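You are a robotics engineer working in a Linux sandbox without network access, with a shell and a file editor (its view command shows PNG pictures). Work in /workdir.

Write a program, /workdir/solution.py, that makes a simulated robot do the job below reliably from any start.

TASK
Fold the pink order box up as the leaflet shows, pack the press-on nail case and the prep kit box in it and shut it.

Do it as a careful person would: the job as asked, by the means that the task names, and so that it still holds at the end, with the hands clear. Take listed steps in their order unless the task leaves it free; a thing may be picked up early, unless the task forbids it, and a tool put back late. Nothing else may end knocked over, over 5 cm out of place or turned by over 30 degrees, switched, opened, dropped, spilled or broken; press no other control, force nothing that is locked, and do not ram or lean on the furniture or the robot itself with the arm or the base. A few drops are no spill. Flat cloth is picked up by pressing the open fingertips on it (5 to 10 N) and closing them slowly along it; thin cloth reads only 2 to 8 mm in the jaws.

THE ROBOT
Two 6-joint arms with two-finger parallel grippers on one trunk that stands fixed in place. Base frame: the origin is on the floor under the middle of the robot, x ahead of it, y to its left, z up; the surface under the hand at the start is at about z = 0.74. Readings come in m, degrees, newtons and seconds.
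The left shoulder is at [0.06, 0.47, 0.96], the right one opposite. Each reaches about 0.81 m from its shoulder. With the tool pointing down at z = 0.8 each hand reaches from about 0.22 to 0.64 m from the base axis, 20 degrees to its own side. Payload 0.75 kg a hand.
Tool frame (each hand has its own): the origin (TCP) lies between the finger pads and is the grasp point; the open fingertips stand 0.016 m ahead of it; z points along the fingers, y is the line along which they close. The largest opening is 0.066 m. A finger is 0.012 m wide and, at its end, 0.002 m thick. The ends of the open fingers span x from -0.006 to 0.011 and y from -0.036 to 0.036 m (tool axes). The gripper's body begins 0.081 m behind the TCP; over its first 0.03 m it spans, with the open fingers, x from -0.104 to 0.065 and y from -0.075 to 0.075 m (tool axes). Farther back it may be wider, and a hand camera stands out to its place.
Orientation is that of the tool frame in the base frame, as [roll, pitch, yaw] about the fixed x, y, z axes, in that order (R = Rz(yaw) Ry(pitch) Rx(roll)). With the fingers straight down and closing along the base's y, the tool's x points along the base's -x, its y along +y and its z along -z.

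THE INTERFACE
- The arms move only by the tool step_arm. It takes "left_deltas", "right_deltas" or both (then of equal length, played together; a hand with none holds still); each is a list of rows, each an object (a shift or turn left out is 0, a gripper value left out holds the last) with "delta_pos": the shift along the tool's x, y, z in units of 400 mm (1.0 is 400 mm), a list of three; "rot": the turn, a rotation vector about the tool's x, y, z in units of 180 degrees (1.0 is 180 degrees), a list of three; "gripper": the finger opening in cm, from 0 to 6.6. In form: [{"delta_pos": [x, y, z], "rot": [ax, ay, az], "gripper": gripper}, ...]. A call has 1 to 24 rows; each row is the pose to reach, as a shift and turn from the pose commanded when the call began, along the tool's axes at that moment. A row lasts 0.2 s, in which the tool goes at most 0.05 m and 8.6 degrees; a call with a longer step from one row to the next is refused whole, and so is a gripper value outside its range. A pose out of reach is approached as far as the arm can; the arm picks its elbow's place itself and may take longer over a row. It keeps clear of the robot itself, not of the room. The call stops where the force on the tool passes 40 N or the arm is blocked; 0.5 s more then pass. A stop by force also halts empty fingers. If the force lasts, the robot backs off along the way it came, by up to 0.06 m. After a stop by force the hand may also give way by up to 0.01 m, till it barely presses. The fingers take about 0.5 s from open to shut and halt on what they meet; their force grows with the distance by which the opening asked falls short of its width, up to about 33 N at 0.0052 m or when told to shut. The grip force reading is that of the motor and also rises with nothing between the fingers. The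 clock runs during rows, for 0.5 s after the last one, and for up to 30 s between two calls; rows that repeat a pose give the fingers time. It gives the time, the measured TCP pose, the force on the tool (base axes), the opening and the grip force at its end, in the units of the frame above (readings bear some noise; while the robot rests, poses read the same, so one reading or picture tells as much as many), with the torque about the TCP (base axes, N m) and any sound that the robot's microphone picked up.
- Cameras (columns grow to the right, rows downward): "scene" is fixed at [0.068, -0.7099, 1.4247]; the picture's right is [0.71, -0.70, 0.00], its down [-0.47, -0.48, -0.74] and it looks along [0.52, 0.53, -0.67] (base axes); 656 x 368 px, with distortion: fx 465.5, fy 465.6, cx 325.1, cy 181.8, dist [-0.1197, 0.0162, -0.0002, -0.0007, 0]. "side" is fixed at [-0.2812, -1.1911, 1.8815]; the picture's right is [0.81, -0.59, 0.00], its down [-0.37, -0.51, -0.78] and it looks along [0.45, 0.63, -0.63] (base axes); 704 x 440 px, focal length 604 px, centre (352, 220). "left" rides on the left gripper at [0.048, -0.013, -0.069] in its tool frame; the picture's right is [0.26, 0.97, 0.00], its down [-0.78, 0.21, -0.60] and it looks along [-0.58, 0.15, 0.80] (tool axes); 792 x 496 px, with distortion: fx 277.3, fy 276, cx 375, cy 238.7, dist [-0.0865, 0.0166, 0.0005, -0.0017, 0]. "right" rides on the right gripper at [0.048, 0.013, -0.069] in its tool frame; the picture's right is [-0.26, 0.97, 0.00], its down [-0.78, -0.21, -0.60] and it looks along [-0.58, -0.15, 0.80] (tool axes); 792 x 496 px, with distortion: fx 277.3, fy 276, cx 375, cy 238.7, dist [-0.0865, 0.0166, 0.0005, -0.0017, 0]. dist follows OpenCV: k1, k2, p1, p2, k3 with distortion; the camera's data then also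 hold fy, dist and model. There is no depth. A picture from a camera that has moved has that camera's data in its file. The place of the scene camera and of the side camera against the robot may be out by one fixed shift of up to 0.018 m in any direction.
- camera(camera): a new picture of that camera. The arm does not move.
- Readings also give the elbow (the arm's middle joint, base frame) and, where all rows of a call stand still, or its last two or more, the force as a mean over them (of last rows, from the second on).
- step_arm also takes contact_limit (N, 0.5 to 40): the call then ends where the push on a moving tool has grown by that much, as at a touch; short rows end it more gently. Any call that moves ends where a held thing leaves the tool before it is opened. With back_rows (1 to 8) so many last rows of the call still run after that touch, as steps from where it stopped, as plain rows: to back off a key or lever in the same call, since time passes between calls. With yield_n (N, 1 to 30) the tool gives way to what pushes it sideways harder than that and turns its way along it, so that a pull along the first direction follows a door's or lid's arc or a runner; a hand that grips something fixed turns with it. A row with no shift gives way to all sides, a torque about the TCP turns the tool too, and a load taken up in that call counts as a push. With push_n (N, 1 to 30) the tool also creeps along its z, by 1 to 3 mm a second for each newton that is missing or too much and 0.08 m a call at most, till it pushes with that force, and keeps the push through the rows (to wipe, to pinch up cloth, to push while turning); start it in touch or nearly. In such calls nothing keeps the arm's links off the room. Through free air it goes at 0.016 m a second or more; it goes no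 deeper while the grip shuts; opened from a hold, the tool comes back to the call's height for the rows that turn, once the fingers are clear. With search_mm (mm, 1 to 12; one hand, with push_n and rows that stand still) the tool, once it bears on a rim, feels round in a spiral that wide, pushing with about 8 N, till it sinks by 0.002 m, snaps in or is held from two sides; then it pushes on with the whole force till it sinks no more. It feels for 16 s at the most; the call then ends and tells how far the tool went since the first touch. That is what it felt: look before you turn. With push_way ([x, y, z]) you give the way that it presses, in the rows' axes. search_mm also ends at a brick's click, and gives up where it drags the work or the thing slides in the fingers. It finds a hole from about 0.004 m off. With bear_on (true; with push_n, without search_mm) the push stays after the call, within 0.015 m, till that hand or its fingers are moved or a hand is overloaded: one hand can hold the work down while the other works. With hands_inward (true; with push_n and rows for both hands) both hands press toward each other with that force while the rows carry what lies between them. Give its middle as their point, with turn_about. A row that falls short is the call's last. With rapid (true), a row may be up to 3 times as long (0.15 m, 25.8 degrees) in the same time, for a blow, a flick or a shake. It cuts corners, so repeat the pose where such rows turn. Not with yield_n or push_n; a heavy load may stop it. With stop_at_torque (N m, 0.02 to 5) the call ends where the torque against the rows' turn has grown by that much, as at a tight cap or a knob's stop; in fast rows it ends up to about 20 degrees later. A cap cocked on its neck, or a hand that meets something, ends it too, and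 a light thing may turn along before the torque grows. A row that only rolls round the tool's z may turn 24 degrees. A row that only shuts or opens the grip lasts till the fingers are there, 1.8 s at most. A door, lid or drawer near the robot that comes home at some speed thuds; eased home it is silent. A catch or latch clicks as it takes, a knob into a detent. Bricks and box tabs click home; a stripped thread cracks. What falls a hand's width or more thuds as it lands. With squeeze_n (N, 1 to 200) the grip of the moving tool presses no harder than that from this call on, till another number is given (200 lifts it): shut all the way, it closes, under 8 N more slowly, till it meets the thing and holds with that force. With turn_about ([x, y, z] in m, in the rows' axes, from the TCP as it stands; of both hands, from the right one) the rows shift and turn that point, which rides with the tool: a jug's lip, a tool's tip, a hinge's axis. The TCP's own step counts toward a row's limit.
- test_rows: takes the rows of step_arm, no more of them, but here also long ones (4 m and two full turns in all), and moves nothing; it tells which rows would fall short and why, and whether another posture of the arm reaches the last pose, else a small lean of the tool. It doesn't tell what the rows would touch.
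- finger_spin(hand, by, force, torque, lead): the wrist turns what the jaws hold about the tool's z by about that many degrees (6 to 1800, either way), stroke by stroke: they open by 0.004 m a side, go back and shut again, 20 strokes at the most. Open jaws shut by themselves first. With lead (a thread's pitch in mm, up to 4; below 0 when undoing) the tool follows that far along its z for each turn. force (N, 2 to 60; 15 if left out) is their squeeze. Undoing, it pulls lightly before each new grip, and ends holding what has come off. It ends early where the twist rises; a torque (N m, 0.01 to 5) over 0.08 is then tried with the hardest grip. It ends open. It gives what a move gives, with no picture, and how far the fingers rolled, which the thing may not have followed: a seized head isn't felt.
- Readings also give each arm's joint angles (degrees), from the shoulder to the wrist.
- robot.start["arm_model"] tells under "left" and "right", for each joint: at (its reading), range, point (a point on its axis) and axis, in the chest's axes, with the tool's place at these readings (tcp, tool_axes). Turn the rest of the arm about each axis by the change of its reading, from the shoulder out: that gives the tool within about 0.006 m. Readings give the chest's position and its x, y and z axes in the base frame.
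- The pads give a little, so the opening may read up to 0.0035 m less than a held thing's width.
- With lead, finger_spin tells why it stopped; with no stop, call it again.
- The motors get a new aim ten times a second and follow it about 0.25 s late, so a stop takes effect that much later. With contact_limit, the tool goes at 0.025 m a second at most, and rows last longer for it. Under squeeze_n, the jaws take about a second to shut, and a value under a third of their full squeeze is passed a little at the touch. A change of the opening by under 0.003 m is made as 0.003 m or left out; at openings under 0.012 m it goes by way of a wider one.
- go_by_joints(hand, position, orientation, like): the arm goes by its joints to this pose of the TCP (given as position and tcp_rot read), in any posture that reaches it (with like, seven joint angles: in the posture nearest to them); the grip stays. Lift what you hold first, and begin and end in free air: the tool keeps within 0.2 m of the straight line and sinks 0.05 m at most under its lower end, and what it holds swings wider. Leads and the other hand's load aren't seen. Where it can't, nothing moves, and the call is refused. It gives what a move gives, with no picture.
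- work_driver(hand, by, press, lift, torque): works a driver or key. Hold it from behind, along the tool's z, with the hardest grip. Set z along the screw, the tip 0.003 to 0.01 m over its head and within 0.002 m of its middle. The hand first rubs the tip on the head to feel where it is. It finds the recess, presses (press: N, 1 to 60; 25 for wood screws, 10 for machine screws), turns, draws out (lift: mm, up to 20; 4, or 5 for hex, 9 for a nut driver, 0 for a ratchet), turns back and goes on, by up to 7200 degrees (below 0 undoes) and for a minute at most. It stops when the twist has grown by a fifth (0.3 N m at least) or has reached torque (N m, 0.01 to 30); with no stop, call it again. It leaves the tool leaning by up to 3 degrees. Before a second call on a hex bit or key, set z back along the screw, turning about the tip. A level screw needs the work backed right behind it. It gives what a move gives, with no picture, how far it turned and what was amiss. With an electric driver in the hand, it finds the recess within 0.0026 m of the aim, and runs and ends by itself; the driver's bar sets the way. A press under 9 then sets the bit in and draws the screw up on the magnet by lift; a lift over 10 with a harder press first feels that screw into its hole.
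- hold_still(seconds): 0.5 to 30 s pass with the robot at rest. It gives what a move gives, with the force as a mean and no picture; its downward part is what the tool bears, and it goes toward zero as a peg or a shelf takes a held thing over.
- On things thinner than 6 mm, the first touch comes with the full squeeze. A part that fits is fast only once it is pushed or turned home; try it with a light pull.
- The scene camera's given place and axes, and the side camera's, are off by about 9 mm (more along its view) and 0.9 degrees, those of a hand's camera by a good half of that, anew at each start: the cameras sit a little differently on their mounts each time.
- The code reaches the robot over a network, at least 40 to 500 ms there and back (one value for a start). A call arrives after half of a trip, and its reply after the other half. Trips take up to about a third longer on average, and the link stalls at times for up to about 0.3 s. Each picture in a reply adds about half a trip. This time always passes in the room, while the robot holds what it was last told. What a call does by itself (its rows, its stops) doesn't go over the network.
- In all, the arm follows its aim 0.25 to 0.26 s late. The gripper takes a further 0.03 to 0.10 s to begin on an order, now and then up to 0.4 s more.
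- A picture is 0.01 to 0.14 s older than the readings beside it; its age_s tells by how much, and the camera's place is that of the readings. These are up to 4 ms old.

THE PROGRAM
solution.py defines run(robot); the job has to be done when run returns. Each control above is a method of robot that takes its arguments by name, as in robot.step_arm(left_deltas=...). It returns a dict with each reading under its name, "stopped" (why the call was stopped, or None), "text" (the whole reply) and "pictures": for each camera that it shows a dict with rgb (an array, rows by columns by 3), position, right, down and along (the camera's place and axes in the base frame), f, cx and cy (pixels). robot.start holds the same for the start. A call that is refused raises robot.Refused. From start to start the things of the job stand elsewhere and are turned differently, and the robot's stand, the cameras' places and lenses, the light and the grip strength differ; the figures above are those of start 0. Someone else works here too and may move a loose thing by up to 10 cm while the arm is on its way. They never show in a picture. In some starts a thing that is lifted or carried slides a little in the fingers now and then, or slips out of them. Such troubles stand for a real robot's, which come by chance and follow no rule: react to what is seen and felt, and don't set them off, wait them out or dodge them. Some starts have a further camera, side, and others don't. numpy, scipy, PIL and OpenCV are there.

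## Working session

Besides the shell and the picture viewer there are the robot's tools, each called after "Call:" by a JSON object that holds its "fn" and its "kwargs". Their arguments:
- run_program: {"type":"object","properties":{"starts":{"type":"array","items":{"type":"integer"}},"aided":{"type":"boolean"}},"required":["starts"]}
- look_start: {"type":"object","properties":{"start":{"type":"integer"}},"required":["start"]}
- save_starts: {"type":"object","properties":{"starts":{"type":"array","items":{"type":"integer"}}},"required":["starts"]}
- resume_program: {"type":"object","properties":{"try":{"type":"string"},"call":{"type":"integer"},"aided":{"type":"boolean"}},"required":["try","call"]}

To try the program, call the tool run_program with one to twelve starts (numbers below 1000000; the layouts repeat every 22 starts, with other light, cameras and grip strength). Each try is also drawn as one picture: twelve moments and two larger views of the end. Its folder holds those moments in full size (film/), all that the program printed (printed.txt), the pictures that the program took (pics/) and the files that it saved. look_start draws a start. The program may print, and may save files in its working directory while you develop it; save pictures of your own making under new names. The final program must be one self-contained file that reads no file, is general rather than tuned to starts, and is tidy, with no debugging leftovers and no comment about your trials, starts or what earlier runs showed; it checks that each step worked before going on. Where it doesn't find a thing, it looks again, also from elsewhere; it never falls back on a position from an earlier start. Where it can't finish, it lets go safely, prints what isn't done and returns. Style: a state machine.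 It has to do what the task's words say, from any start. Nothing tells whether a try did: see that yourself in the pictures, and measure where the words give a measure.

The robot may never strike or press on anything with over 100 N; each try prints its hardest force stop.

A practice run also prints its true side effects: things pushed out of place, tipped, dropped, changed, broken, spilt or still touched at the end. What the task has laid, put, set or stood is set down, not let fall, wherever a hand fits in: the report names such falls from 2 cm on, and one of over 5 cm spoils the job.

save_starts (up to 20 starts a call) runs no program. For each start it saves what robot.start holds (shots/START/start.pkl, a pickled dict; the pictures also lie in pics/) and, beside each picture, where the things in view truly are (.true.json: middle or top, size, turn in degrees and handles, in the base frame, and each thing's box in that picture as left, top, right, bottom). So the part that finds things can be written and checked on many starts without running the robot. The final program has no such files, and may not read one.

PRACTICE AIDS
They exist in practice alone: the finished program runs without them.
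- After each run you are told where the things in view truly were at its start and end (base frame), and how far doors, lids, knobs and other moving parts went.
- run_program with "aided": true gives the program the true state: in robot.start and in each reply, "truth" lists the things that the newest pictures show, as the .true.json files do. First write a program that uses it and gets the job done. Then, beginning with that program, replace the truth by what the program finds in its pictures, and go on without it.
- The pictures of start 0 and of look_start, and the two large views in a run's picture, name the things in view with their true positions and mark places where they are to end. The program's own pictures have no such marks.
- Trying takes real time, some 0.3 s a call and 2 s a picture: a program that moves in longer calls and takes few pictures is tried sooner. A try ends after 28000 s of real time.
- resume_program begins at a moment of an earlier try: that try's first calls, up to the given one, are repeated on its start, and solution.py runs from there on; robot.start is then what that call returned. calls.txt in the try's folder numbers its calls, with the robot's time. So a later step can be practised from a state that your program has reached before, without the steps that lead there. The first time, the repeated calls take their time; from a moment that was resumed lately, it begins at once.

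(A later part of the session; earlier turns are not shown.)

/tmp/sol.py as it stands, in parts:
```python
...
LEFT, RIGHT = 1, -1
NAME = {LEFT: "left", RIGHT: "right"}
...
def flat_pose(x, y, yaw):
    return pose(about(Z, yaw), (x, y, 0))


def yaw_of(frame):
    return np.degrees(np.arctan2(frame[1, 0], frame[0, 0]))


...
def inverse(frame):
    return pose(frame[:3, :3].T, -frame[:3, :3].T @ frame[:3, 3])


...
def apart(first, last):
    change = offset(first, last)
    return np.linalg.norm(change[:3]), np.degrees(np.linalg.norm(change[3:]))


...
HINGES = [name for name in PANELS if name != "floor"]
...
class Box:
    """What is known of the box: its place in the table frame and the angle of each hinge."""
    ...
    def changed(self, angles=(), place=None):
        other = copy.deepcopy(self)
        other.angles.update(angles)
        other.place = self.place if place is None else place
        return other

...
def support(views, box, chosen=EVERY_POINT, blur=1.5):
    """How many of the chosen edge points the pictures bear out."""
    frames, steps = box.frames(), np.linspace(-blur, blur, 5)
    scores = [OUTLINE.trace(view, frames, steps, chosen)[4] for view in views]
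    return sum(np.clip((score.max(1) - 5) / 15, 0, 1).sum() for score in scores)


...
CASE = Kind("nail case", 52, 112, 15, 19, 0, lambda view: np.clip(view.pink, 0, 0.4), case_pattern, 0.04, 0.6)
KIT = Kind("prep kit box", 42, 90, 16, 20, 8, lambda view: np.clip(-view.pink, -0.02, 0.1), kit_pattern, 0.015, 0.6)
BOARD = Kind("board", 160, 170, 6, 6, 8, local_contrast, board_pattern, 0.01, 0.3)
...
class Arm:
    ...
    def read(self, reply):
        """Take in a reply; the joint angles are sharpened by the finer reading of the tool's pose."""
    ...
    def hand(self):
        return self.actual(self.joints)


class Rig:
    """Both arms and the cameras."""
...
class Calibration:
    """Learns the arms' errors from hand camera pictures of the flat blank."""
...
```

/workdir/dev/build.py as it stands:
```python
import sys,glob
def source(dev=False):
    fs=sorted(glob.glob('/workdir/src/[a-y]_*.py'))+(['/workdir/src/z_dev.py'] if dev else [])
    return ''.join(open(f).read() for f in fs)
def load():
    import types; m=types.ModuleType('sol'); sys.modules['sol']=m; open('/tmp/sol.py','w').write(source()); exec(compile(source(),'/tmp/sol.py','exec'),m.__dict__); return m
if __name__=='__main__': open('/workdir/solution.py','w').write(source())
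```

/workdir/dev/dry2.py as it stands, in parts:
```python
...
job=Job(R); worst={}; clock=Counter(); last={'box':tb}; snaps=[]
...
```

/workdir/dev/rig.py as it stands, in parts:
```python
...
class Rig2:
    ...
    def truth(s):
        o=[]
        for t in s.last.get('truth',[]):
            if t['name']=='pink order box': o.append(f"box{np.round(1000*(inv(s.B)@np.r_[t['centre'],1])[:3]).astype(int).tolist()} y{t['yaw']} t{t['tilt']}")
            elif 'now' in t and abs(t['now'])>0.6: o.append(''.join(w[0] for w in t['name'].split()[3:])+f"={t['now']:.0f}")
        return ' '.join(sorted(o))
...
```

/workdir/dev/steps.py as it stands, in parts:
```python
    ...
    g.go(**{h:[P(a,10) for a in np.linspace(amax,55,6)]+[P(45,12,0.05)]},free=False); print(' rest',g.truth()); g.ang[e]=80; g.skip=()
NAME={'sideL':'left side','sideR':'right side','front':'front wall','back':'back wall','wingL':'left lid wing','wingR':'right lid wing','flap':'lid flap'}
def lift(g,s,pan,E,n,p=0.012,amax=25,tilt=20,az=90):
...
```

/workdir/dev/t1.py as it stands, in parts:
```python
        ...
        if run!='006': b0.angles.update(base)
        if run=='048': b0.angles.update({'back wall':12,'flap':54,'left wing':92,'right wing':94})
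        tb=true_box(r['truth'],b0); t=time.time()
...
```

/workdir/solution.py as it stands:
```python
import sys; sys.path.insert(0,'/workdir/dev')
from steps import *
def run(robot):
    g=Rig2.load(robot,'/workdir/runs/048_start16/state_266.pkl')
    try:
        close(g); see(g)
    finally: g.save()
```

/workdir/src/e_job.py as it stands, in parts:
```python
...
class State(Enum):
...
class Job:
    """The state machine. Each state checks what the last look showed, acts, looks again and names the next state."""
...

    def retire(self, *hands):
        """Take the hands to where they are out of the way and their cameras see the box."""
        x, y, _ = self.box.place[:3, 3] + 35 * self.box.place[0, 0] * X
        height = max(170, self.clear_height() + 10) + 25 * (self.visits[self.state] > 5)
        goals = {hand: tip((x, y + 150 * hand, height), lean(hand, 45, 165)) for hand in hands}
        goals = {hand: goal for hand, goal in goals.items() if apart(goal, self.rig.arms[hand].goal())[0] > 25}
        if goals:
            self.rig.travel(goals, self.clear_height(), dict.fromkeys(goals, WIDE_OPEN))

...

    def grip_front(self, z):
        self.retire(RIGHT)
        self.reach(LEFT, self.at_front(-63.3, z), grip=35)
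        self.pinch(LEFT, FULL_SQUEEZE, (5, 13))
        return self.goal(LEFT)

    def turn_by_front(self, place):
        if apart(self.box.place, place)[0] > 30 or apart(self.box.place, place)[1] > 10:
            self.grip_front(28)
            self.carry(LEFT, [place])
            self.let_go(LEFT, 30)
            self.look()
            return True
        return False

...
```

```bash
cd /workdir; cat dev/dry2.py; cat dev/vis.py; ls runs | tail -5; ls runs/$(ls runs | tail -1); ls shots/3 shots/3/pics; cat shots/3/pics/*left.true.json | head -c 2500
```

```text
"""dry run: perfect tracking, clearances. usage: dry2.py start [state ...]"""
from vis import *
import sol,geo,traceback,builtins
S=int(sys.argv[1]); st=pickle.load(open(f'/workdir/shots/{S}/start.pkl','rb'))
T={t['name']:t for c in st['pictures'] for t in json.load(open(f'/workdir/shots/{S}/pics/000_{c}.true.json'))['things']}
tb=true_box(T.values()); c0=np.array(T['press-on nail case']['centre'])*1000
TP={CASE:flat_pose(*c0[:2],3),KIT:flat_pose(c0[0]+74,c0[1],-5),BOARD:flat_pose(c0[0]+38,c0[1],0)}
GN={'front wall':'front','wall top':'top','inner wall':'inner','back wall':'back','lid':'lid','flap':'flap'}
for s in('left','right'):
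    for k,n in(('side','side'),('front ear','fear'),('back ear','bear'),('wing','wing')): GN[f'{s} {k}']=n+s[0].upper()
import os; ONLY=os.environ.get('ONLY','').split()
class R: start=st
job=Job(R); worst={}; clock=Counter(); last={'box':tb}; snaps=[]
M_=lambda M:pose(M[:3,:3],M[:3,3]/1000)
aim0=Arm.aim; buf=[]
def aim(a,g,f): r=aim0(a,g,f); buf.append((a.name,a.planned.copy())); return r
Arm.aim=aim
def send(rig,rows,grips,options,carrying):
    fs=[f for f in traceback.extract_stack() if f.filename=='/tmp/sol.py' and f.name not in('run','step','move')]; tag=job.state.name+':'+'/'.join(f.name+str(f.lineno) for f in fs[:3])
    clock[job.state.name]+=0.2*len(rows)+0.9*((len(rows)+23)//24); A={a.name:a for a in rig.arms.values()}
    for h,w in grips.items():
        if w is not None: rig.arms[h].opening=w
    free=any(f.name=='travel' for f in fs); box=job.box if (not job.spans or fs[0].name=='look' or any(f.name=='look' for f in fs)) else last['box']
    ang={GN[k]:v for k,v in box.angles.items()}; n=len(rows[0]); hs=None
    for i,(nm,q) in enumerate(buf):
        A[nm].joints=q
        if (i%(2*n)==n-1 or i==len(buf)-1) and (not ONLY or job.state.name in ONLY):
            hs={k:(M_(inverse(job.box.place)@a.hand()),round(a.opening/4)*4/1000) for k,a in A.items()}; B=M_(job.box.place); B[2,3]+=.74
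            for k,v in geo.clear(ang,hs,B,lim=0.006,skip=() if free else tuple(GN.values())).items():
                if k[0][1]=='f' and k[1] in('table','base'): continue
                d=worst.setdefault(tag,{}); d[k]=min(d.get(k,99),v)
    snaps.append((tag,ang,hs)); buf.clear()
    for h,c in rows[-1].items(): rig.arms[h].command=c
Rig.send=send; Rig.wait=lambda r,s:clock.update({job.state.name:s}); Rig.view=lambda r,h,slack=0:clock.update({job.state.name:0.6})
sol.locate_box=lambda *a:tb
def rec(v,b,s): last['box']=b; return b
sol.recognise_box=rec
def find(v,k,near,reach): return job.places[k] if job.places.get(k) is not None else TP[k]
sol.find_thing=find
def sight(c,h,b): c.sightings.append((h,)); last['box']=b; return b
Calibration.sight=sight
Job.pinch=lambda j,h,s,w:setattr(j.rig.arms[h],'opening',np.mean(w))
Job.bite0=Job.bite
def bite(j,h,e,n):
    try: j.bite0(h,e,n)
    except Setback as x:
        if 'missed' not in str(x): raise
    return e+2*Z
Job.bite=bite
def off(j): traceback.print_exc(limit=-5); raise SystemExit
Job.back_off=off
try: job.run()
finally:
    for t,d in worst.items(): print(t,' '.join(f'{a}:{b}={v:.0f}' for (a,b),v in sorted(d.items(),key=lambda k:k[1])[:5]))
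    print({k:round(v) for k,v in clock.items()},round(sum(clock.values())))
    if len(sys.argv)>2: geo.show([geo.draw(a,h) for t,a,h in snaps if any(t.endswith(x) for x in sys.argv[2:])][:4])
import sys; sys.path.insert(0,'/workdir/dev')
import build,pickle,time,glob,json
build.load()
from sol import *
np.set_printoptions(precision=1,suppress=True,linewidth=200)
TN={'back wall':'back wall','front wall':'front wall','wall top':'wall top','inner wall':'inner wall','lid':'lid','lid flap':'flap'}
for s in('left','right'):
    for k in('side','front ear','back ear'): TN[f'{s} {k}']=f'{s} {k}'
    TN[f'{s} lid wing']=f'{s} wing'
def true_box(tr,old=None):
    b=old.changed() if old else Box(np.eye(4))
    for t in tr:
        if t['name']=='pink order box': b.place=flat_pose(t['centre'][0]*1000,t['centre'][1]*1000,t['yaw']+90)
        elif 'now' in t and t['name'][15:] in TN: b.angles[TN[t['name'][15:]]]=t['now']
    return b
def overlay(view,box,sc=1):
    im=np.clip(view.colour,0,255).astype(np.uint8).copy(); st=np.arange(-4,4.01,.5)
    if sc!=1: im=cv2.resize(im,None,fx=sc,fy=sc,interpolation=cv2.INTER_CUBIC)
    ch,P,px,n,s=OUTLINE.trace(view,box.frames(),st,EVERY_POINT)
    if len(ch):
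        h,m=summit(s,st)
        for p,hh,mm in zip(px,h,m): cv2.circle(im,tuple(np.round(((p+.5)*sc-.5)*16).astype(int).tolist()),16,(0,255,0) if hh>9 and abs(mm)<1.5 else (255,255,0) if hh>9 else (0,80,255),-1,cv2.LINE_AA,4)
    return im
def show(ims,cols=2,sc=1.0):
    h=max(i.shape[0] for i in ims);w=max(i.shape[1] for i in ims); W=np.zeros((h*((len(ims)+cols-1)//cols),w*cols,3),np.uint8)
    for k,i in enumerate(ims): W[k//cols*h:,k%cols*w:][:i.shape[0],:i.shape[1]]=i
    cv2.imwrite('/workdir/v.png',cv2.resize(W,None,fx=sc,fy=sc,interpolation=cv2.INTER_AREA)[...,::-1])
def mm(M): M=M.copy(); M[:3,3]=M[:3,3]*1000-TABLE_TOP; return M
def short(n): return ''.join(w[0] for w in n.split())
049_start16
050_start16
051_start16
052_start16
053_start16
calls.txt
film
film.png
log.pkl
pics
printed.txt
solution.py
state_272.pkl
state_276.pkl
state_288.pkl
shots/3:
pics
start.pkl

shots/3/pics:
000_left.json
000_left.png
000_left.true.json
000_right.json
000_right.png
000_right.true.json
000_scene.json
000_scene.png
000_scene.true.json
000_side.json
000_side.png
000_side.true.json
{"time_s": 0.0, "things": [{"name": "pink order box", "centre": [0.338, -0.107, 0.741], "size": [0.173, 0.133, 0.003], "yaw": -92.0, "tilt": 0, "foot_top_z": [0.74, 0.743], "box": [-8, -30, 206, 97]}, {"name": "press-on nail case", "centre": [0.287, 0.19, 0.754], "size": [0.112, 0.052, 0.015], "yaw": -87.0, "tilt": 0, "foot_top_z": [0.746, 0.761], "box": [370, -35, 514, 73]}, {"name": "pink order box inside", "top": [0.34, -0.107, 0.743], "size": [0.146, 0.096], "yaw": -92.0}, {"name": "prep kit box", "centre": [0.361, 0.19, 0.754], "size": [0.09, 0.042, 0.016], "yaw": -95.0, "tilt": 0, "foot_top_z": [0.746, 0.761], "box": [360, 64, 461, 144]}, {"name": "pink order box right back ear", "centre": [0.427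, -0.225, 0.741], "handles": [[0.45, -0.221, 0.741]], "moves": "turns", "axis": [-0.03, -1.0, 0.0], "pivot": [0.398, -0.225, 0.741], "now": 0.0, "shut_open": [90.0, 0.0], "box": [-62, -3, 40, 93]}, {"name": "pink order box right side", "centre": [0.335, -0.222, 0.741], "moves": "turns", "axis": [-1.0, 0.03, 0.0], "pivot": [0.336, -0.194, 0.741], "now": -0.0, "shut_open": [90.0, 0.0], "box": [-67, -37, 16, 28]}, {"name": "pink order box back wall", "centre": [0.434, -0.11, 0.741], "moves": "turns", "axis": [-0.03, -1.0, 0.0], "pivot": [0.405, -0.109, 0.741], "now": -0.0, "shut_open": [90.0, 0.0], "box": [17, 23, 205, 149]}, {"name": "order board", "centre": [0.325, 0.19, 0.743], "size": [0.17, 0.16, 0.006], "yaw": -90.0, "tilt": 0, "foot_top_z": [0.74, 0.746], "box": [320, -34, 544, 167]}, {"name": "pink order box right lid wing", "centre": [0.523, -0.216, 0.741], "handles": [[0.537, -0.236, 0.741]], "moves": "turns", "axis": [-1.0, 0.03, 0.0], "pivot": [0.521, -0.195, 0.741], "now": 0.0, "shut_open": [90.0, 0.0], "box": [15, 100, 74, 190]}, {"name": "pink order box lid", "centre": [0.524, -0.113, 0.741], "moves": "turns", "axis": [-0.03, -1.0, 0.0], "pivot": [0.462, -0.111, 0.741], "now": -0.0, "shut_open": [90.0, 0.0], "box": [42, 89, 198, 204]}, {"name": "pink order box right front ear", "centre": [0.242, -0.219, 0.741], "handles": [[0.22, -0.214, 0.741]], "moves": "turns", "axis": [0.03, 1.0, 0.0], "pivot": [0.272, -0.221, 0.741], "now": -0.0, "shut_open": [90.0, 0.0]}, {"name": "pink order box front wall", "centre": [0.243, -0.104, 0.741], "moves": "turns", "axis": [0.03, 1.0, 0.0], "pivot": [0.272, -0.105, 0.741], "now": -0.0, "shut_open": [90.0, 0.0]}, {"name": "pink order box left side", "centre": [0.342, 0.008, 0.741], "moves": "turns", "axis": [1.0, 
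```

```bash
cd /workdir; python3 - <<'E'
p='src/e_job.py'; s=open(p).read()
s=s.replace('''    def retire(self, *hands):
        """Take the hands to where they are out of the way and their cameras see the box."""
        x, y, _ = self.box.place[:3, 3] + 35 * self.box.place[0, 0] * X
''','''    def retire(self, *hands, place=None):
        """Take the hands to where they are out of the way and their cameras see the box."""
        place = self.box.place if place is None else place
        x, y, _ = place[:3, 3] + 35 * place[0, 0] * X
''')
s=s.replace('''    def grip_front(self, z):
        self.retire(RIGHT)
''','''    def grip_front(self, z):
''')
s=s.replace('''            self.grip_front(28)
''','''            self.retire(RIGHT, place=min(place, self.box.place, key=lambda frame: frame[1, 3]))
            self.grip_front(28)
''')
open(p,'w').write(s)
E
cat > src/z_dev.py <<'E'


# ================================================================ DEV HARNESS
import pickle, io, time, traceback, builtins, os
CFG = dict(resume=None, stop=None, truth=1, maxset=4, state=None, hook=None)
#CFG#
np.set_printoptions(precision=1, suppress=True, linewidth=200)
_TN = {'lid flap': 'flap', 'left lid wing': 'left wing', 'right lid wing': 'right wing'}
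class D: n = 0; t = 0; truth = {}; pics = {}; sets = 0; gauge = None; job = None; f = None; calls = []; fresh = set()
def log(*a):
    if D.f is None: D.f = open('log.txt', 'a')
    D.f.write(f'[{D.n} {D.t:.0f}] ' + ' '.join(str(x) for x in a) + '\n'); D.f.flush()
def print(*a): log('PRINT', *a); builtins.print(*[str(x)[:160] for x in a])
def _sh(n): return ''.join(w[0] for w in n.split()) if n != 'lid' else 'lid'
def true_box():
    b = Box(np.eye(4)); b.z = 0; b.tilt = 0
    for n, t in D.truth.items():
        if n == 'pink order box': b.place = flat_pose(t['centre'][0] * 1000, t['centre'][1] * 1000, t['yaw'] + 90); b.tilt = t.get('tilt')
        elif 'now' in t and _TN.get(n[15:], n[15:]) in HINGES: b.angles[_TN.get(n[15:], n[15:])] = t['now']
    return b
def _p(M): return f'({M[0,3]:.1f} {M[1,3]:.1f} {yaw_of(M):.1f})'
def _ang(b): return ' '.join(f'{_sh(k)}={v:.0f}' for k, v in b.angles.items() if abs(v) > 1.5)
class Proxy:
    Refused = Exception
    def __init__(s, r): s.r = r; s.start = r.start; s.Refused = r.Refused; s.note(r.start)
    def note(s, rep):
        D.t = rep.get('time_s', D.t)
        tr = rep.get('truth') or []
        if isinstance(tr, dict): tr = tr.get('things', [])
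        D.fresh = {t['name'] for t in tr}
        for t in tr: D.truth[t['name']] = t
    def __getattr__(s, name):
        def f(**k):
            rep = getattr(s.r, name)(**k); D.n += 1; s.note(rep)
            if name == 'camera': D.pics[k['camera']] = rep['pictures'][k['camera']]
            odd = {a: b for a, b in rep.items() if 'reach' in a or (a in ('stopped', 'heard') and b)}
            fs = [x.name + str(x.lineno) for x in traceback.extract_stack()[:-1] if x.filename == __file__ and not x.name.startswith('_') and x.name not in ('run', 'step', 'move', 'send')]
            if odd: log('ODD', '/'.join(fs), str(odd)[:200])
            if name != 'camera' and D.job is not None:
                tb = true_box()
                D.calls.append(dict(n=D.n, t=D.t, where=fs, box=(tb.place, tb.angles), est=D.job.box.place, rep={a: b for a, b in rep.items() if a not in ('text', 'truth', 'pictures')},
                                    goal={h: a.goal() for h, a in D.job.rig.arms.items()}))
            return rep
        return f
_take = Rig.take_in
def _take_in(rig, rep):
    _take(rig, rep)
    if D.calls: D.calls[-1]['hand'] = {h: a.hand() for h, a in rig.arms.items()}
Rig.take_in = _take_in
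class _P(pickle.Pickler):
    def persistent_id(s, o):
        if isinstance(o, Proxy): return ('robot', 0)
        if isinstance(o, Kind): return ('kind', o.name)
        if isinstance(o, State): return ('state', o.name)
        if isinstance(o, type) and o.__module__ == Job.__module__: return ('cls', o.__name__)
class _U(pickle.Unpickler):
    def persistent_load(s, p):
        return {'robot': lambda n: D.robot, 'kind': lambda n: {k.name: k for k in (CASE, KIT, BOARD)}[n], 'state': lambda n: State[n], 'cls': lambda n: globals()[n]}[p[0]](p[1])
def _dump(name, o):
    with open(name, 'wb') as f: _P(f).dump(o)
def _pack(views, names):
    return [dict(pic={k: (cv2.imencode('.png', v)[1] if k == 'rgb' else v) for k, v in D.pics[n].items()}, camera=v.camera, slack=v.slack) for v, n in zip(views, names)]
_view = Rig.view
def _rview(rig, hand, *a, **k):
    v = _view(rig, hand, *a, **k); v.name = NAME[hand]; v.pic = D.pics[v.name]; return v
Rig.view = _rview
def _pk(views):
    return [dict(pic={k: (cv2.imencode('.png', x)[1] if k == 'rgb' else x) for k, x in v.pic.items()}, camera=v.camera, slack=v.slack) for v in views if hasattr(v, 'pic')]
_rec = recognise_box
def recognise_box(views, box, spans, *a, **k):
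    t0 = time.process_time(); seen = _rec(views, box, spans, *a, **k); tb = true_box(); dt = time.process_time() - t0
    _dump(f'look_{D.n:04d}.pkl', dict(views=_pk(views), place=box.place, angles=box.angles, spans=spans, true=(tb.place, tb.angles) if D.truth else None, gauge=D.gauge, state=D.job.state.name))
    if not D.truth:
        log('LOOK', None if seen is None else _p(seen.place) + ' ' + _ang(seen), f'{dt:.1f}s'); return seen
    g = (D.gauge if D.gauge is not None else np.eye(4)) @ tb.place
    if seen is None: log('LOOK none; true', _p(g), _ang(tb))
    else: log('LOOK true', _p(g), _ang(tb), '| err', _p(inverse(g) @ seen.place), ' '.join(f'{_sh(k)}{seen.angles[k]-v:+.0f}' for k, v in tb.angles.items() if abs(seen.angles[k] - v) > 2.5), f'sup {support(views, seen):.0f} {dt:.1f}s', 'TILT' * (tb.tilt > 2))
    if CFG['truth']:
        ok = seen is not None and apart(seen.place, g)[0] < 6 and apart(seen.place, g)[1] < 3
        seen = box.changed(tb.angles, seen.place if ok else g)
    return seen
_find = find_thing
_KN = {'nail case': 'press-on nail case', 'prep kit box': 'prep kit box', 'board': 'order board'}
def find_thing(views, kind, near, reach, *a, **k):
    seen = _find(views, kind, near, reach, *a, **k); t = D.truth.get(_KN[kind.name])
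    g = None if t is None else (D.gauge if D.gauge is not None else np.eye(4)) @ flat_pose(t['centre'][0] * 1000, t['centre'][1] * 1000, t['yaw'] + 90)
    if _pk(views): _dump(f'thing_{D.n:04d}.pkl', dict(views=_pk(views), kind=kind.name, near=near, reach=reach, true=g, fresh=_KN[kind.name] in D.fresh))
    log('FIND', kind.name, None if seen is None else _p(seen), 'true', None if g is None else _p(g))
    if CFG['truth'] and g is not None and _KN[kind.name] in D.fresh and (seen is None or apart(seen, g)[0] > 12): log('  override'); return g
    return seen
_sight = Calibration.sight
def _csight(c, hand, blank):
    n = len(c.sightings); t0 = time.process_time(); b = _sight(c, hand, blank); tb = true_box(); a = c.rig.arms[hand]
    if D.truth and len(c.sightings) > n: D.gauge = b.place @ inverse(tb.place)
    log('SIGHT', NAME[hand], 'ok' if len(c.sightings) > n else 'FAIL', 'lay', c.lay, _p(b.place), 'true', _p(tb.place), 'mount', a.mount[:3, 3], f'{time.process_time()-t0:.1f}s')
    return b
Calibration.sight = _csight
_step = Job.step
class _Stop(Exception): pass
def _jstep(job):
    _dump(f'ck_{D.n:04d}_{job.state.name}.pkl', (job, D.gauge, D.truth))
    log('STEP', job.state.name, job.visits[job.state] + 1, f'real {time.time()-D.t0:.0f}')
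    if job.state.name == CFG['stop']: raise _Stop
    _step(job)
Job.step = _jstep
_off = Job.back_off
def _back_off(job):
    D.sets += 1; tb = true_box(); log('SETBACK at', traceback.format_exc(limit=-3).replace('\n', ' ').split('in ', 1)[-1][:0], 'true', _p(tb.place), _ang(tb))
    if D.sets > CFG['maxset']: raise _Stop
    _off(job)
Job.back_off = _back_off
def run(robot):
    D.t0 = time.time(); D.robot = Proxy(robot)
    try:
        if CFG['resume']:
            job, D.gauge, truth = _U(open(CFG['resume'], 'rb')).load(); D.truth = {**truth, **D.truth} if D.truth else {}; D.n = int(os.path.basename(CFG['resume'])[3:7])
            if CFG['state']: job.state = State[CFG['state']]
        else: job = Job(D.robot)
        D.job = job
        if CFG['hook']: exec(CFG['hook'], globals(), dict(job=job))
        job.run()
    except _Stop: log('STOP')
    except Exception: log(traceback.format_exc()); builtins.print(traceback.format_exc(limit=-2)[-400:])
    finally:
        tb = true_box(); log('END', _p(tb.place), _ang(tb), f'real {time.time()-D.t0:.0f}'); _dump('calls.pkl', D.calls)
E
cat > dev/mk.py <<'E'
"""mk.py [resume=RUN:CALL] [stop=STATE] [truth=0/1] [maxset=N] [state=S] [hook=file]  -> dev solution.py"""
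import sys,glob; sys.path.insert(0,'/workdir/dev'); import build
cfg={}
for a in sys.argv[1:]:
    k,v=a.split('=',1)
    if k=='resume':
        r,n=v.split(':'); v=glob.glob(f'/workdir/runs/{int(r):03d}_*/ck_{int(n):04d}_*.pkl')[-1]; print(v)
    if k=='hook': v=open(v).read()
    cfg[k]=int(v) if v.lstrip('-').isdigit() else v
s=build.source(True).replace('#CFG#',f'CFG.update({cfg!r})'); compile(s,'s','exec'); open('/workdir/solution.py','w').write(s)
E
python3 dev/mk.py stop=EARS maxset=3; cd dev; ONLY="SHUT" python3 dry2.py 16 2>&1 | tail -12
```

```text
The box is folded, packed and shut.
SHUT:shut1454/turn_by_front1326/grip_front1319 lf+:front=-1 lf+:inner=-1 lf-:front=-1 lf-:inner=-1 lf+:top=-1
SHUT:shut1456/raise_lid1475/reach976 lf+:front=-1 lf-:inner=-1 lf+:top=2 lf-:top=2 lf+:inner=6
{'SURVEY': 14, 'CLEAR_TABLE': 21, 'FETCH_BLANK': 49, 'SIDES': 159, 'EARS': 151, 'FRONT_WALL': 56, 'INNER_WALL': 51, 'BACK_WALL': 58, 'WINGS': 124, 'PACK': 51, 'SHUT': 106, 'TIDY': 40} 880
```

Call:
{"fn": "run_program", "kwargs": {"starts": [16,0,7], "aided": true}}

```text
start 16: the program ran to its end; ended at 284 s after 86 calls; force stops 0; side effects: none; picture: runs/054_start16/film.png
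truly, at the start (base frame, m): pink order box middle [0.321, -0.055, 0.741], turned -88.0 degrees; press-on nail case middle [0.287, 0.24, 0.754], turned -87.0 degrees; pink order box inside top [0.323, -0.055, 0.743], turned -88.0 degrees; prep kit box middle [0.361, 0.24, 0.754], turned -95.0 degrees; pink order box back wall middle [0.416, -0.052, 0.741], turned to -0.0 degrees (shut 90.0, open 0.0); pink order box right side middle [0.325, -0.17, 0.741], turned to -0.0 degrees (shut 90.0, open 0.0); pink order box right back ear middle [0.417, -0.167, 0.741], turned to 0.0 degrees (shut 90.0, open 0.0); pink order box front wall middle [0.226, -0.058, 0.741], turned to -0.0 degrees (shut 90.0, open 0.0); pink order box right front ear middle [0.232, -0.173, 0.741], turned to -0.0 degrees (shut 90.0, open 0.0); pink order box left side middle [0.317, 0.06, 0.741], turned to -0.0 degrees (shut 90.0, open 0.0); pink order box wall top middle [0.194, -0.059, 0.741], turned to -0.0 degrees (shut 90.0, open 0.0); pink order box left back ear middle [0.41, 0.063, 0.741], turned to 0.0 degrees (shut 90.0, open 0.0); pink order box lid middle [0.506, -0.049, 0.741], turned to -0.0 degrees (shut 90.0, open 0.0); pink order box inner wall middle [0.162, -0.06, 0.741], turned to -0.0 degrees (shut 90.0, open 0.0); pink order box left front ear middle [0.225, 0.057, 0.741], turned to -0.0 degrees (shut 90.0, open 0.0); pink order box right lid wing middle [0.512, -0.152, 0.741], turned to 0.0 degrees (shut 90.0, open 0.0)
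truly, at the end (base frame, m): pink order box middle [0.343, -0.023, 0.742], turned -180.0 degrees; press-on nail case middle [0.287, 0.285, 0.754], turned -87.0 degrees; pink order box inside top [0.343, -0.025, 0.743], turned -180.0 degrees; prep kit box middle [0.361, 0.284, 0.754], turned -95.0 degrees; pink order box inner wall middle [0.342, 0.135, 0.742], turned to -0.0 degrees (shut 90.0, open 0.0); pink order box wall top middle [0.343, 0.104, 0.742], turned to 0.0 degrees (shut 90.0, open 0.0); pink order box lid middle [0.345, -0.208, 0.742], turned to 0.1 degrees (shut 90.0, open 0.0); pink order box left front ear middle [0.438, 0.069, 0.77], turned to -13.7 degrees (shut 90.0, open 0.0); pink order box front wall middle [0.343, 0.072, 0.742], turned to 0.2 degrees (shut 90.0, open 0.0); pink order box back wall middle [0.344, -0.118, 0.742], turned to -0.1 degrees (shut 90.0, open 0.0); pink order box left back ear middle [0.438, -0.114, 0.77], turned to -13.0 degrees (shut 90.0, open 0.0); pink order box right back ear middle [0.247, -0.115, 0.77], turned to -19.9 degrees (shut 90.0, open 0.0); pink order box right front ear middle [0.245, 0.067, 0.77], turned to -20.8 degrees (shut 90.0, open 0.0); pink order box right lid wing middle [0.242, -0.212, 0.742], turned to 0.0 degrees (shut 90.0, open 0.0); pink order box left lid wing middle [0.448, -0.211, 0.742], turned to 0.0 degrees (shut 90.0, open 0.0); pink order box lid flap middle [0.345, -0.294, 0.742], turned to 0.0 degrees (shut 90.0, open 0.0)
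truly, parts that move: pink order box back wall turns from 90 (shut) to 0 (open) degrees: -0 at the start, -0.2 to 0.1 on the way, -0.1 at the end; pink order box right side turns from 90 (shut) to 0 (open) degrees: -0 at the start, -0 to 149.5 on the way, 88.5 at the end; pink order box right back ear turns from 90 (shut) to 0 (open) degrees: 0 at the start, -39.4 to 0 on the way, -19.9 at the end; pink order box front wall turns from 90 (shut) to 0 (open) degrees: -0 at the start, -0 to 0.2 on the way, 0.2 at the end; pink order box right front ear turns from 90 (shut) to 0 (open) degrees: -0 at the start, -39.4 to -0 on the way, -20.8 at the end; pink order box left side turns from 90 (shut) to 0 (open) degrees: -0 at the start, -0 to 146.9 on the way, 87.4 at the end; pink order box wall top turns from 90 (shut) to 0 (open) degrees: -0 at the start, -0 to -0 on the way, 0 at the end; pink order box left back ear turns from 90 (shut) to 0 (open) degrees: 0 at the start, -27.9 to 0.1 on the way, -13 at the end

start 0: the program ran to its end; ended at 326 s after 104 calls; force stops 0; side effects: order board was pushed out of place; picture: runs/054_start0/film.png
truly, at the start (base frame, m): pink order box middle [0.44, -0.261, 0.741], turned -95.0 degrees; press-on nail case middle [0.387, 0.04, 0.754], turned -87.0 degrees; pink order box inside top [0.441, -0.261, 0.743], turned -95.0 degrees; prep kit box middle [0.461, 0.04, 0.754], turned -95.0 degrees; order board middle [0.425, 0.04, 0.743], turned -90.0 degrees; pink order box left front ear middle [0.357, -0.138, 0.741], turned to -0.0 degrees (shut 90.0, open 0.0); pink order box wall top middle [0.313, -0.25, 0.741], turned to -0.0 degrees (shut 90.0, open 0.0); pink order box front wall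 middle [0.345, -0.253, 0.741], turned to -0.0 degrees (shut 90.0, open 0.0); pink order box inner wall middle [0.282, -0.247, 0.741], turned to -0.0 degrees (shut 90.0, open 0.0); pink order box left side middle [0.45, -0.146, 0.741], turned to -0.0 degrees (shut 90.0, open 0.0); pink order box right front ear middle [0.338, -0.367, 0.741], turned to -0.0 degrees (shut 90.0, open 0.0); pink order box right side middle [0.43, -0.376, 0.741], turned to -0.0 degrees (shut 90.0, open 0.0); pink order box left back ear middle [0.542, -0.154, 0.741], turned to 0.0 degrees (shut 90.0, open 0.0); pink order box back wall middle [0.535, -0.269, 0.741], turned to -0.0 degrees (shut 90.0, open 0.0); pink order box right back ear middle [0.522, -0.383, 0.741], turned to 0.0 degrees (shut 90.0, open 0.0); pink order box lid middle [0.624, -0.277, 0.741], turned to -0.0 degrees (shut 90.0, open 0.0)
truly, at the end (base frame, m): pink order box middle [0.321, 0.007, 0.742], turned -101.0 degrees; press-on nail case middle [0.382, 0.251, 0.754], turned -87.0 degrees; pink order box inside top [0.322, 0.007, 0.743], turned -101.0 degrees; prep kit box middle [0.458, 0.28, 0.754], turned -95.0 degrees; pink order box left side middle [0.342, 0.12, 0.742], turned to 0.0 degrees (shut 90.0, open 0.0); pink order box right back ear middle [0.391, -0.123, 0.742], turned to 0.0 degrees (shut 90.0, open 0.0); pink order box right side middle [0.3, -0.106, 0.742], turned to 0.0 degrees (shut 90.0, open 0.0); pink order box left front ear middle [0.251, 0.137, 0.742], turned to 0.0 degrees (shut 90.0, open 0.0); pink order box left back ear middle [0.433, 0.103, 0.742], turned to 0.0 degrees (shut 90.0, open 0.0); order board middle [0.422, 0.281, 0.743], turned -90.0 degrees; pink order box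 right lid wing middle [0.487, -0.129, 0.742], turned to 0.0 degrees (shut 90.0, open 0.0); pink order box right front ear middle [0.209, -0.089, 0.742], turned to 0.0 degrees (shut 90.0, open 0.0); pink order box back wall middle [0.414, -0.01, 0.742], turned to -0.0 degrees (shut 90.0, open 0.0); pink order box front wall middle [0.227, 0.024, 0.742], turned to 0.0 degrees (shut 90.0, open 0.0); pink order box left lid wing middle [0.525, 0.074, 0.742], turned to 0.0 degrees (shut 90.0, open 0.0); pink order box lid middle [0.503, -0.027, 0.742], turned to -0.0 degrees (shut 90.0, open 0.0)
truly, parts that move: pink order box left front ear turns from 90 (shut) to 0 (open) degrees: -0 at the start, -0 to -0 on the way, 0 at the end; pink order box wall top turns from 90 (shut) to 0 (open) degrees: -0 at the start, -0 to -0 on the way, -0 at the end; pink order box front wall turns from 90 (shut) to 0 (open) degrees: -0 at the start, -0 to -0 on the way, 0 at the end; pink order box inner wall turns from 90 (shut) to 0 (open) degrees: -0 at the start, -0 to -0 on the way, -0 at the end; pink order box left side turns from 90 (shut) to 0 (open) degrees: -0 at the start, -0 to -0 on the way, 0 at the end; pink order box right front ear turns from 90 (shut) to 0 (open) degrees: -0 at the start, -0 to -0 on the way, 0 at the end; pink order box right side turns from 90 (shut) to 0 (open) degrees: -0 at the start, -0 to -0 on the way, 0 at the end; pink order box left back ear turns from 90 (shut) to 0 (open) degrees: 0 at the start, 0 to 0 on the way, 0 at the end
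Stopped: too many tries. Not done: slide the blank between the arms; fold the sides up; fold the ears in; fold the front wall up; fold the inner wall down and lock it; fold the back wall up and c

start 7: the program ran to its end; ended at 483 s after 146 calls; force stops 3, the hardest at 40 N; side effects: order board was pushed out of place; order box is still touched; order box left side is still touched; order box left front ear is still touched; picture: runs/054_start7/film.png
truly, at the start (base frame, m): pink order box middle [0.401, -0.261, 0.741], turned -86.0 degrees; press-on nail case middle [0.337, 0.04, 0.754], turned -87.0 degrees; pink order box inside top [0.403, -0.261, 0.743], turned -86.0 degrees; prep kit box middle [0.411, 0.04, 0.754], turned -95.0 degrees; order board middle [0.375, 0.04, 0.743], turned -90.0 degrees; pink order box right side middle [0.409, -0.376, 0.741], turned to -0.0 degrees (shut 90.0, open 0.0); pink order box right back ear middle [0.501, -0.37, 0.741], turned to 0.0 degrees (shut 90.0, open 0.0); pink order box left side middle [0.394, -0.146, 0.741], turned to -0.0 degrees (shut 90.0, open 0.0); pink order box left front ear middle [0.302, -0.152, 0.741], turned to -0.0 degrees (shut 90.0, open 0.0); pink order box right front ear middle [0.316, -0.382, 0.741], turned to -0.0 degrees (shut 90.0, open 0.0); pink order box back wall middle [0.497, -0.255, 0.741], turned to -0.0 degrees (shut 90.0, open 0.0); pink order box right lid wing middle [0.596, -0.352, 0.741], turned to 0.0 degrees (shut 90.0, open 0.0); pink order box left back ear middle [0.487, -0.14, 0.741], turned to 0.0 degrees (shut 90.0, open 0.0); pink order box front wall middle [0.306, -0.267, 0.741], turned to -0.0 degrees (shut 90.0, open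 0.0); pink order box lid middle [0.586, -0.249, 0.741], turned to -0.0 degrees (shut 90.0, open 0.0); pink order box wall top middle [0.275, -0.269, 0.741], turned to -0.0 degrees (shut 90.0, open 0.0)
truly, at the end (base frame, m): pink order box middle [0.283, 0.013, 0.743], turned -83.0 degrees; press-on nail case middle [0.337, 0.284, 0.754], turned -88.0 degrees; pink order box inside top [0.285, 0.013, 0.744], turned -83.0 degrees; prep kit box middle [0.411, 0.283, 0.754], turned -96.0 degrees; pink order box left side middle [0.27, 0.121, 0.762], turned to 37.8 degrees (shut 90.0, open 0.0); pink order box right side middle [0.293, -0.074, 0.77], turned to 88.9 degrees (shut 90.0, open 0.0); pink order box left back ear middle [0.362, 0.132, 0.762], turned to 0.1 degrees (shut 90.0, open 0.0); pink order box front wall middle [0.188, 0.002, 0.743], turned to 0.2 degrees (shut 90.0, open 0.0); pink order box back wall middle [0.377, 0.025, 0.743], turned to 0.1 degrees (shut 90.0, open 0.0); pink order box left front ear middle [0.178, 0.114, 0.758], turned to -11.4 degrees (shut 90.0, open 0.0); pink order box right front ear middle [0.203, -0.092, 0.77], turned to -14.5 degrees (shut 90.0, open 0.0); pink order box right back ear middle [0.385, -0.072, 0.77], turned to -18.4 degrees (shut 90.0, open 0.0); pink order box wall top middle [0.157, -0.002, 0.743], turned to -0.0 degrees (shut 90.0, open 0.0); pink order box inner wall middle [0.125, -0.006, 0.743], turned to -0.0 degrees (shut 90.0, open 0.0); pink order box lid middle [0.467, 0.036, 0.743], turned to -0.0 degrees (shut 90.0, open 0.0); pink order box left lid wing middle [0.457, 0.138, 0.745], turned to 0.0 degrees (shut 90.0, open 0.0)
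truly, parts that move: pink order box right side turns from 90 (shut) to 0 (open) degrees: -0 at the start, -0 to 148.9 on the way, 88.9 at the end; pink order box right back ear turns from 90 (shut) to 0 (open) degrees: 0 at the start, -36.8 to 0 on the way, -18.4 at the end; pink order box left side turns from 90 (shut) to 0 (open) degrees: -0 at the start, -0 to 38.8 on the way, 37.8 at the end; pink order box left front ear turns from 90 (shut) to 0 (open) degrees: -0 at the start, -11.7 to 0.4 on the way, -11.4 at the end; pink order box right front ear turns from 90 (shut) to 0 (open) degrees: -0 at the start, -36.8 to -0 on the way, -14.5 at the end; pink order box back wall turns from 90 (shut) to 0 (open) degrees: -0 at the start, -0 to 0.2 on the way, 0.1 at the end; pink order box right lid wing turns from 90 (shut) to 0 (open) degrees: 0 at the start, 0 to 0.6 on the way, 0.6 at the end; pink order box left back ear turns from 90 (shut) to 0 (open) degrees: 0 at the start, 0 to 0.1 on the way, 0.1 at the end
Setback while trying to fold the sides up: the edge slipped off the fingertip
Setback while trying to fold the sides up: stopped in row 6 (left hand): the force on the tool passed its limit at 40 N (the readings are from after the stop); 
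Setback while trying to fold the sides up: stopped in row 6 (left hand): the force on the tool passed its limit at 40 N (the readings are from after the stop); 
Setback while trying to fold the sides up: stopped in row 6 (left hand): the force on the tool passed its limit at 40 N (the readings are from after the stop);
```

```bash
cd /workdir/runs; ls | tail -4
```

```text
053_start16
054_start0
054_start16
054_start7
```

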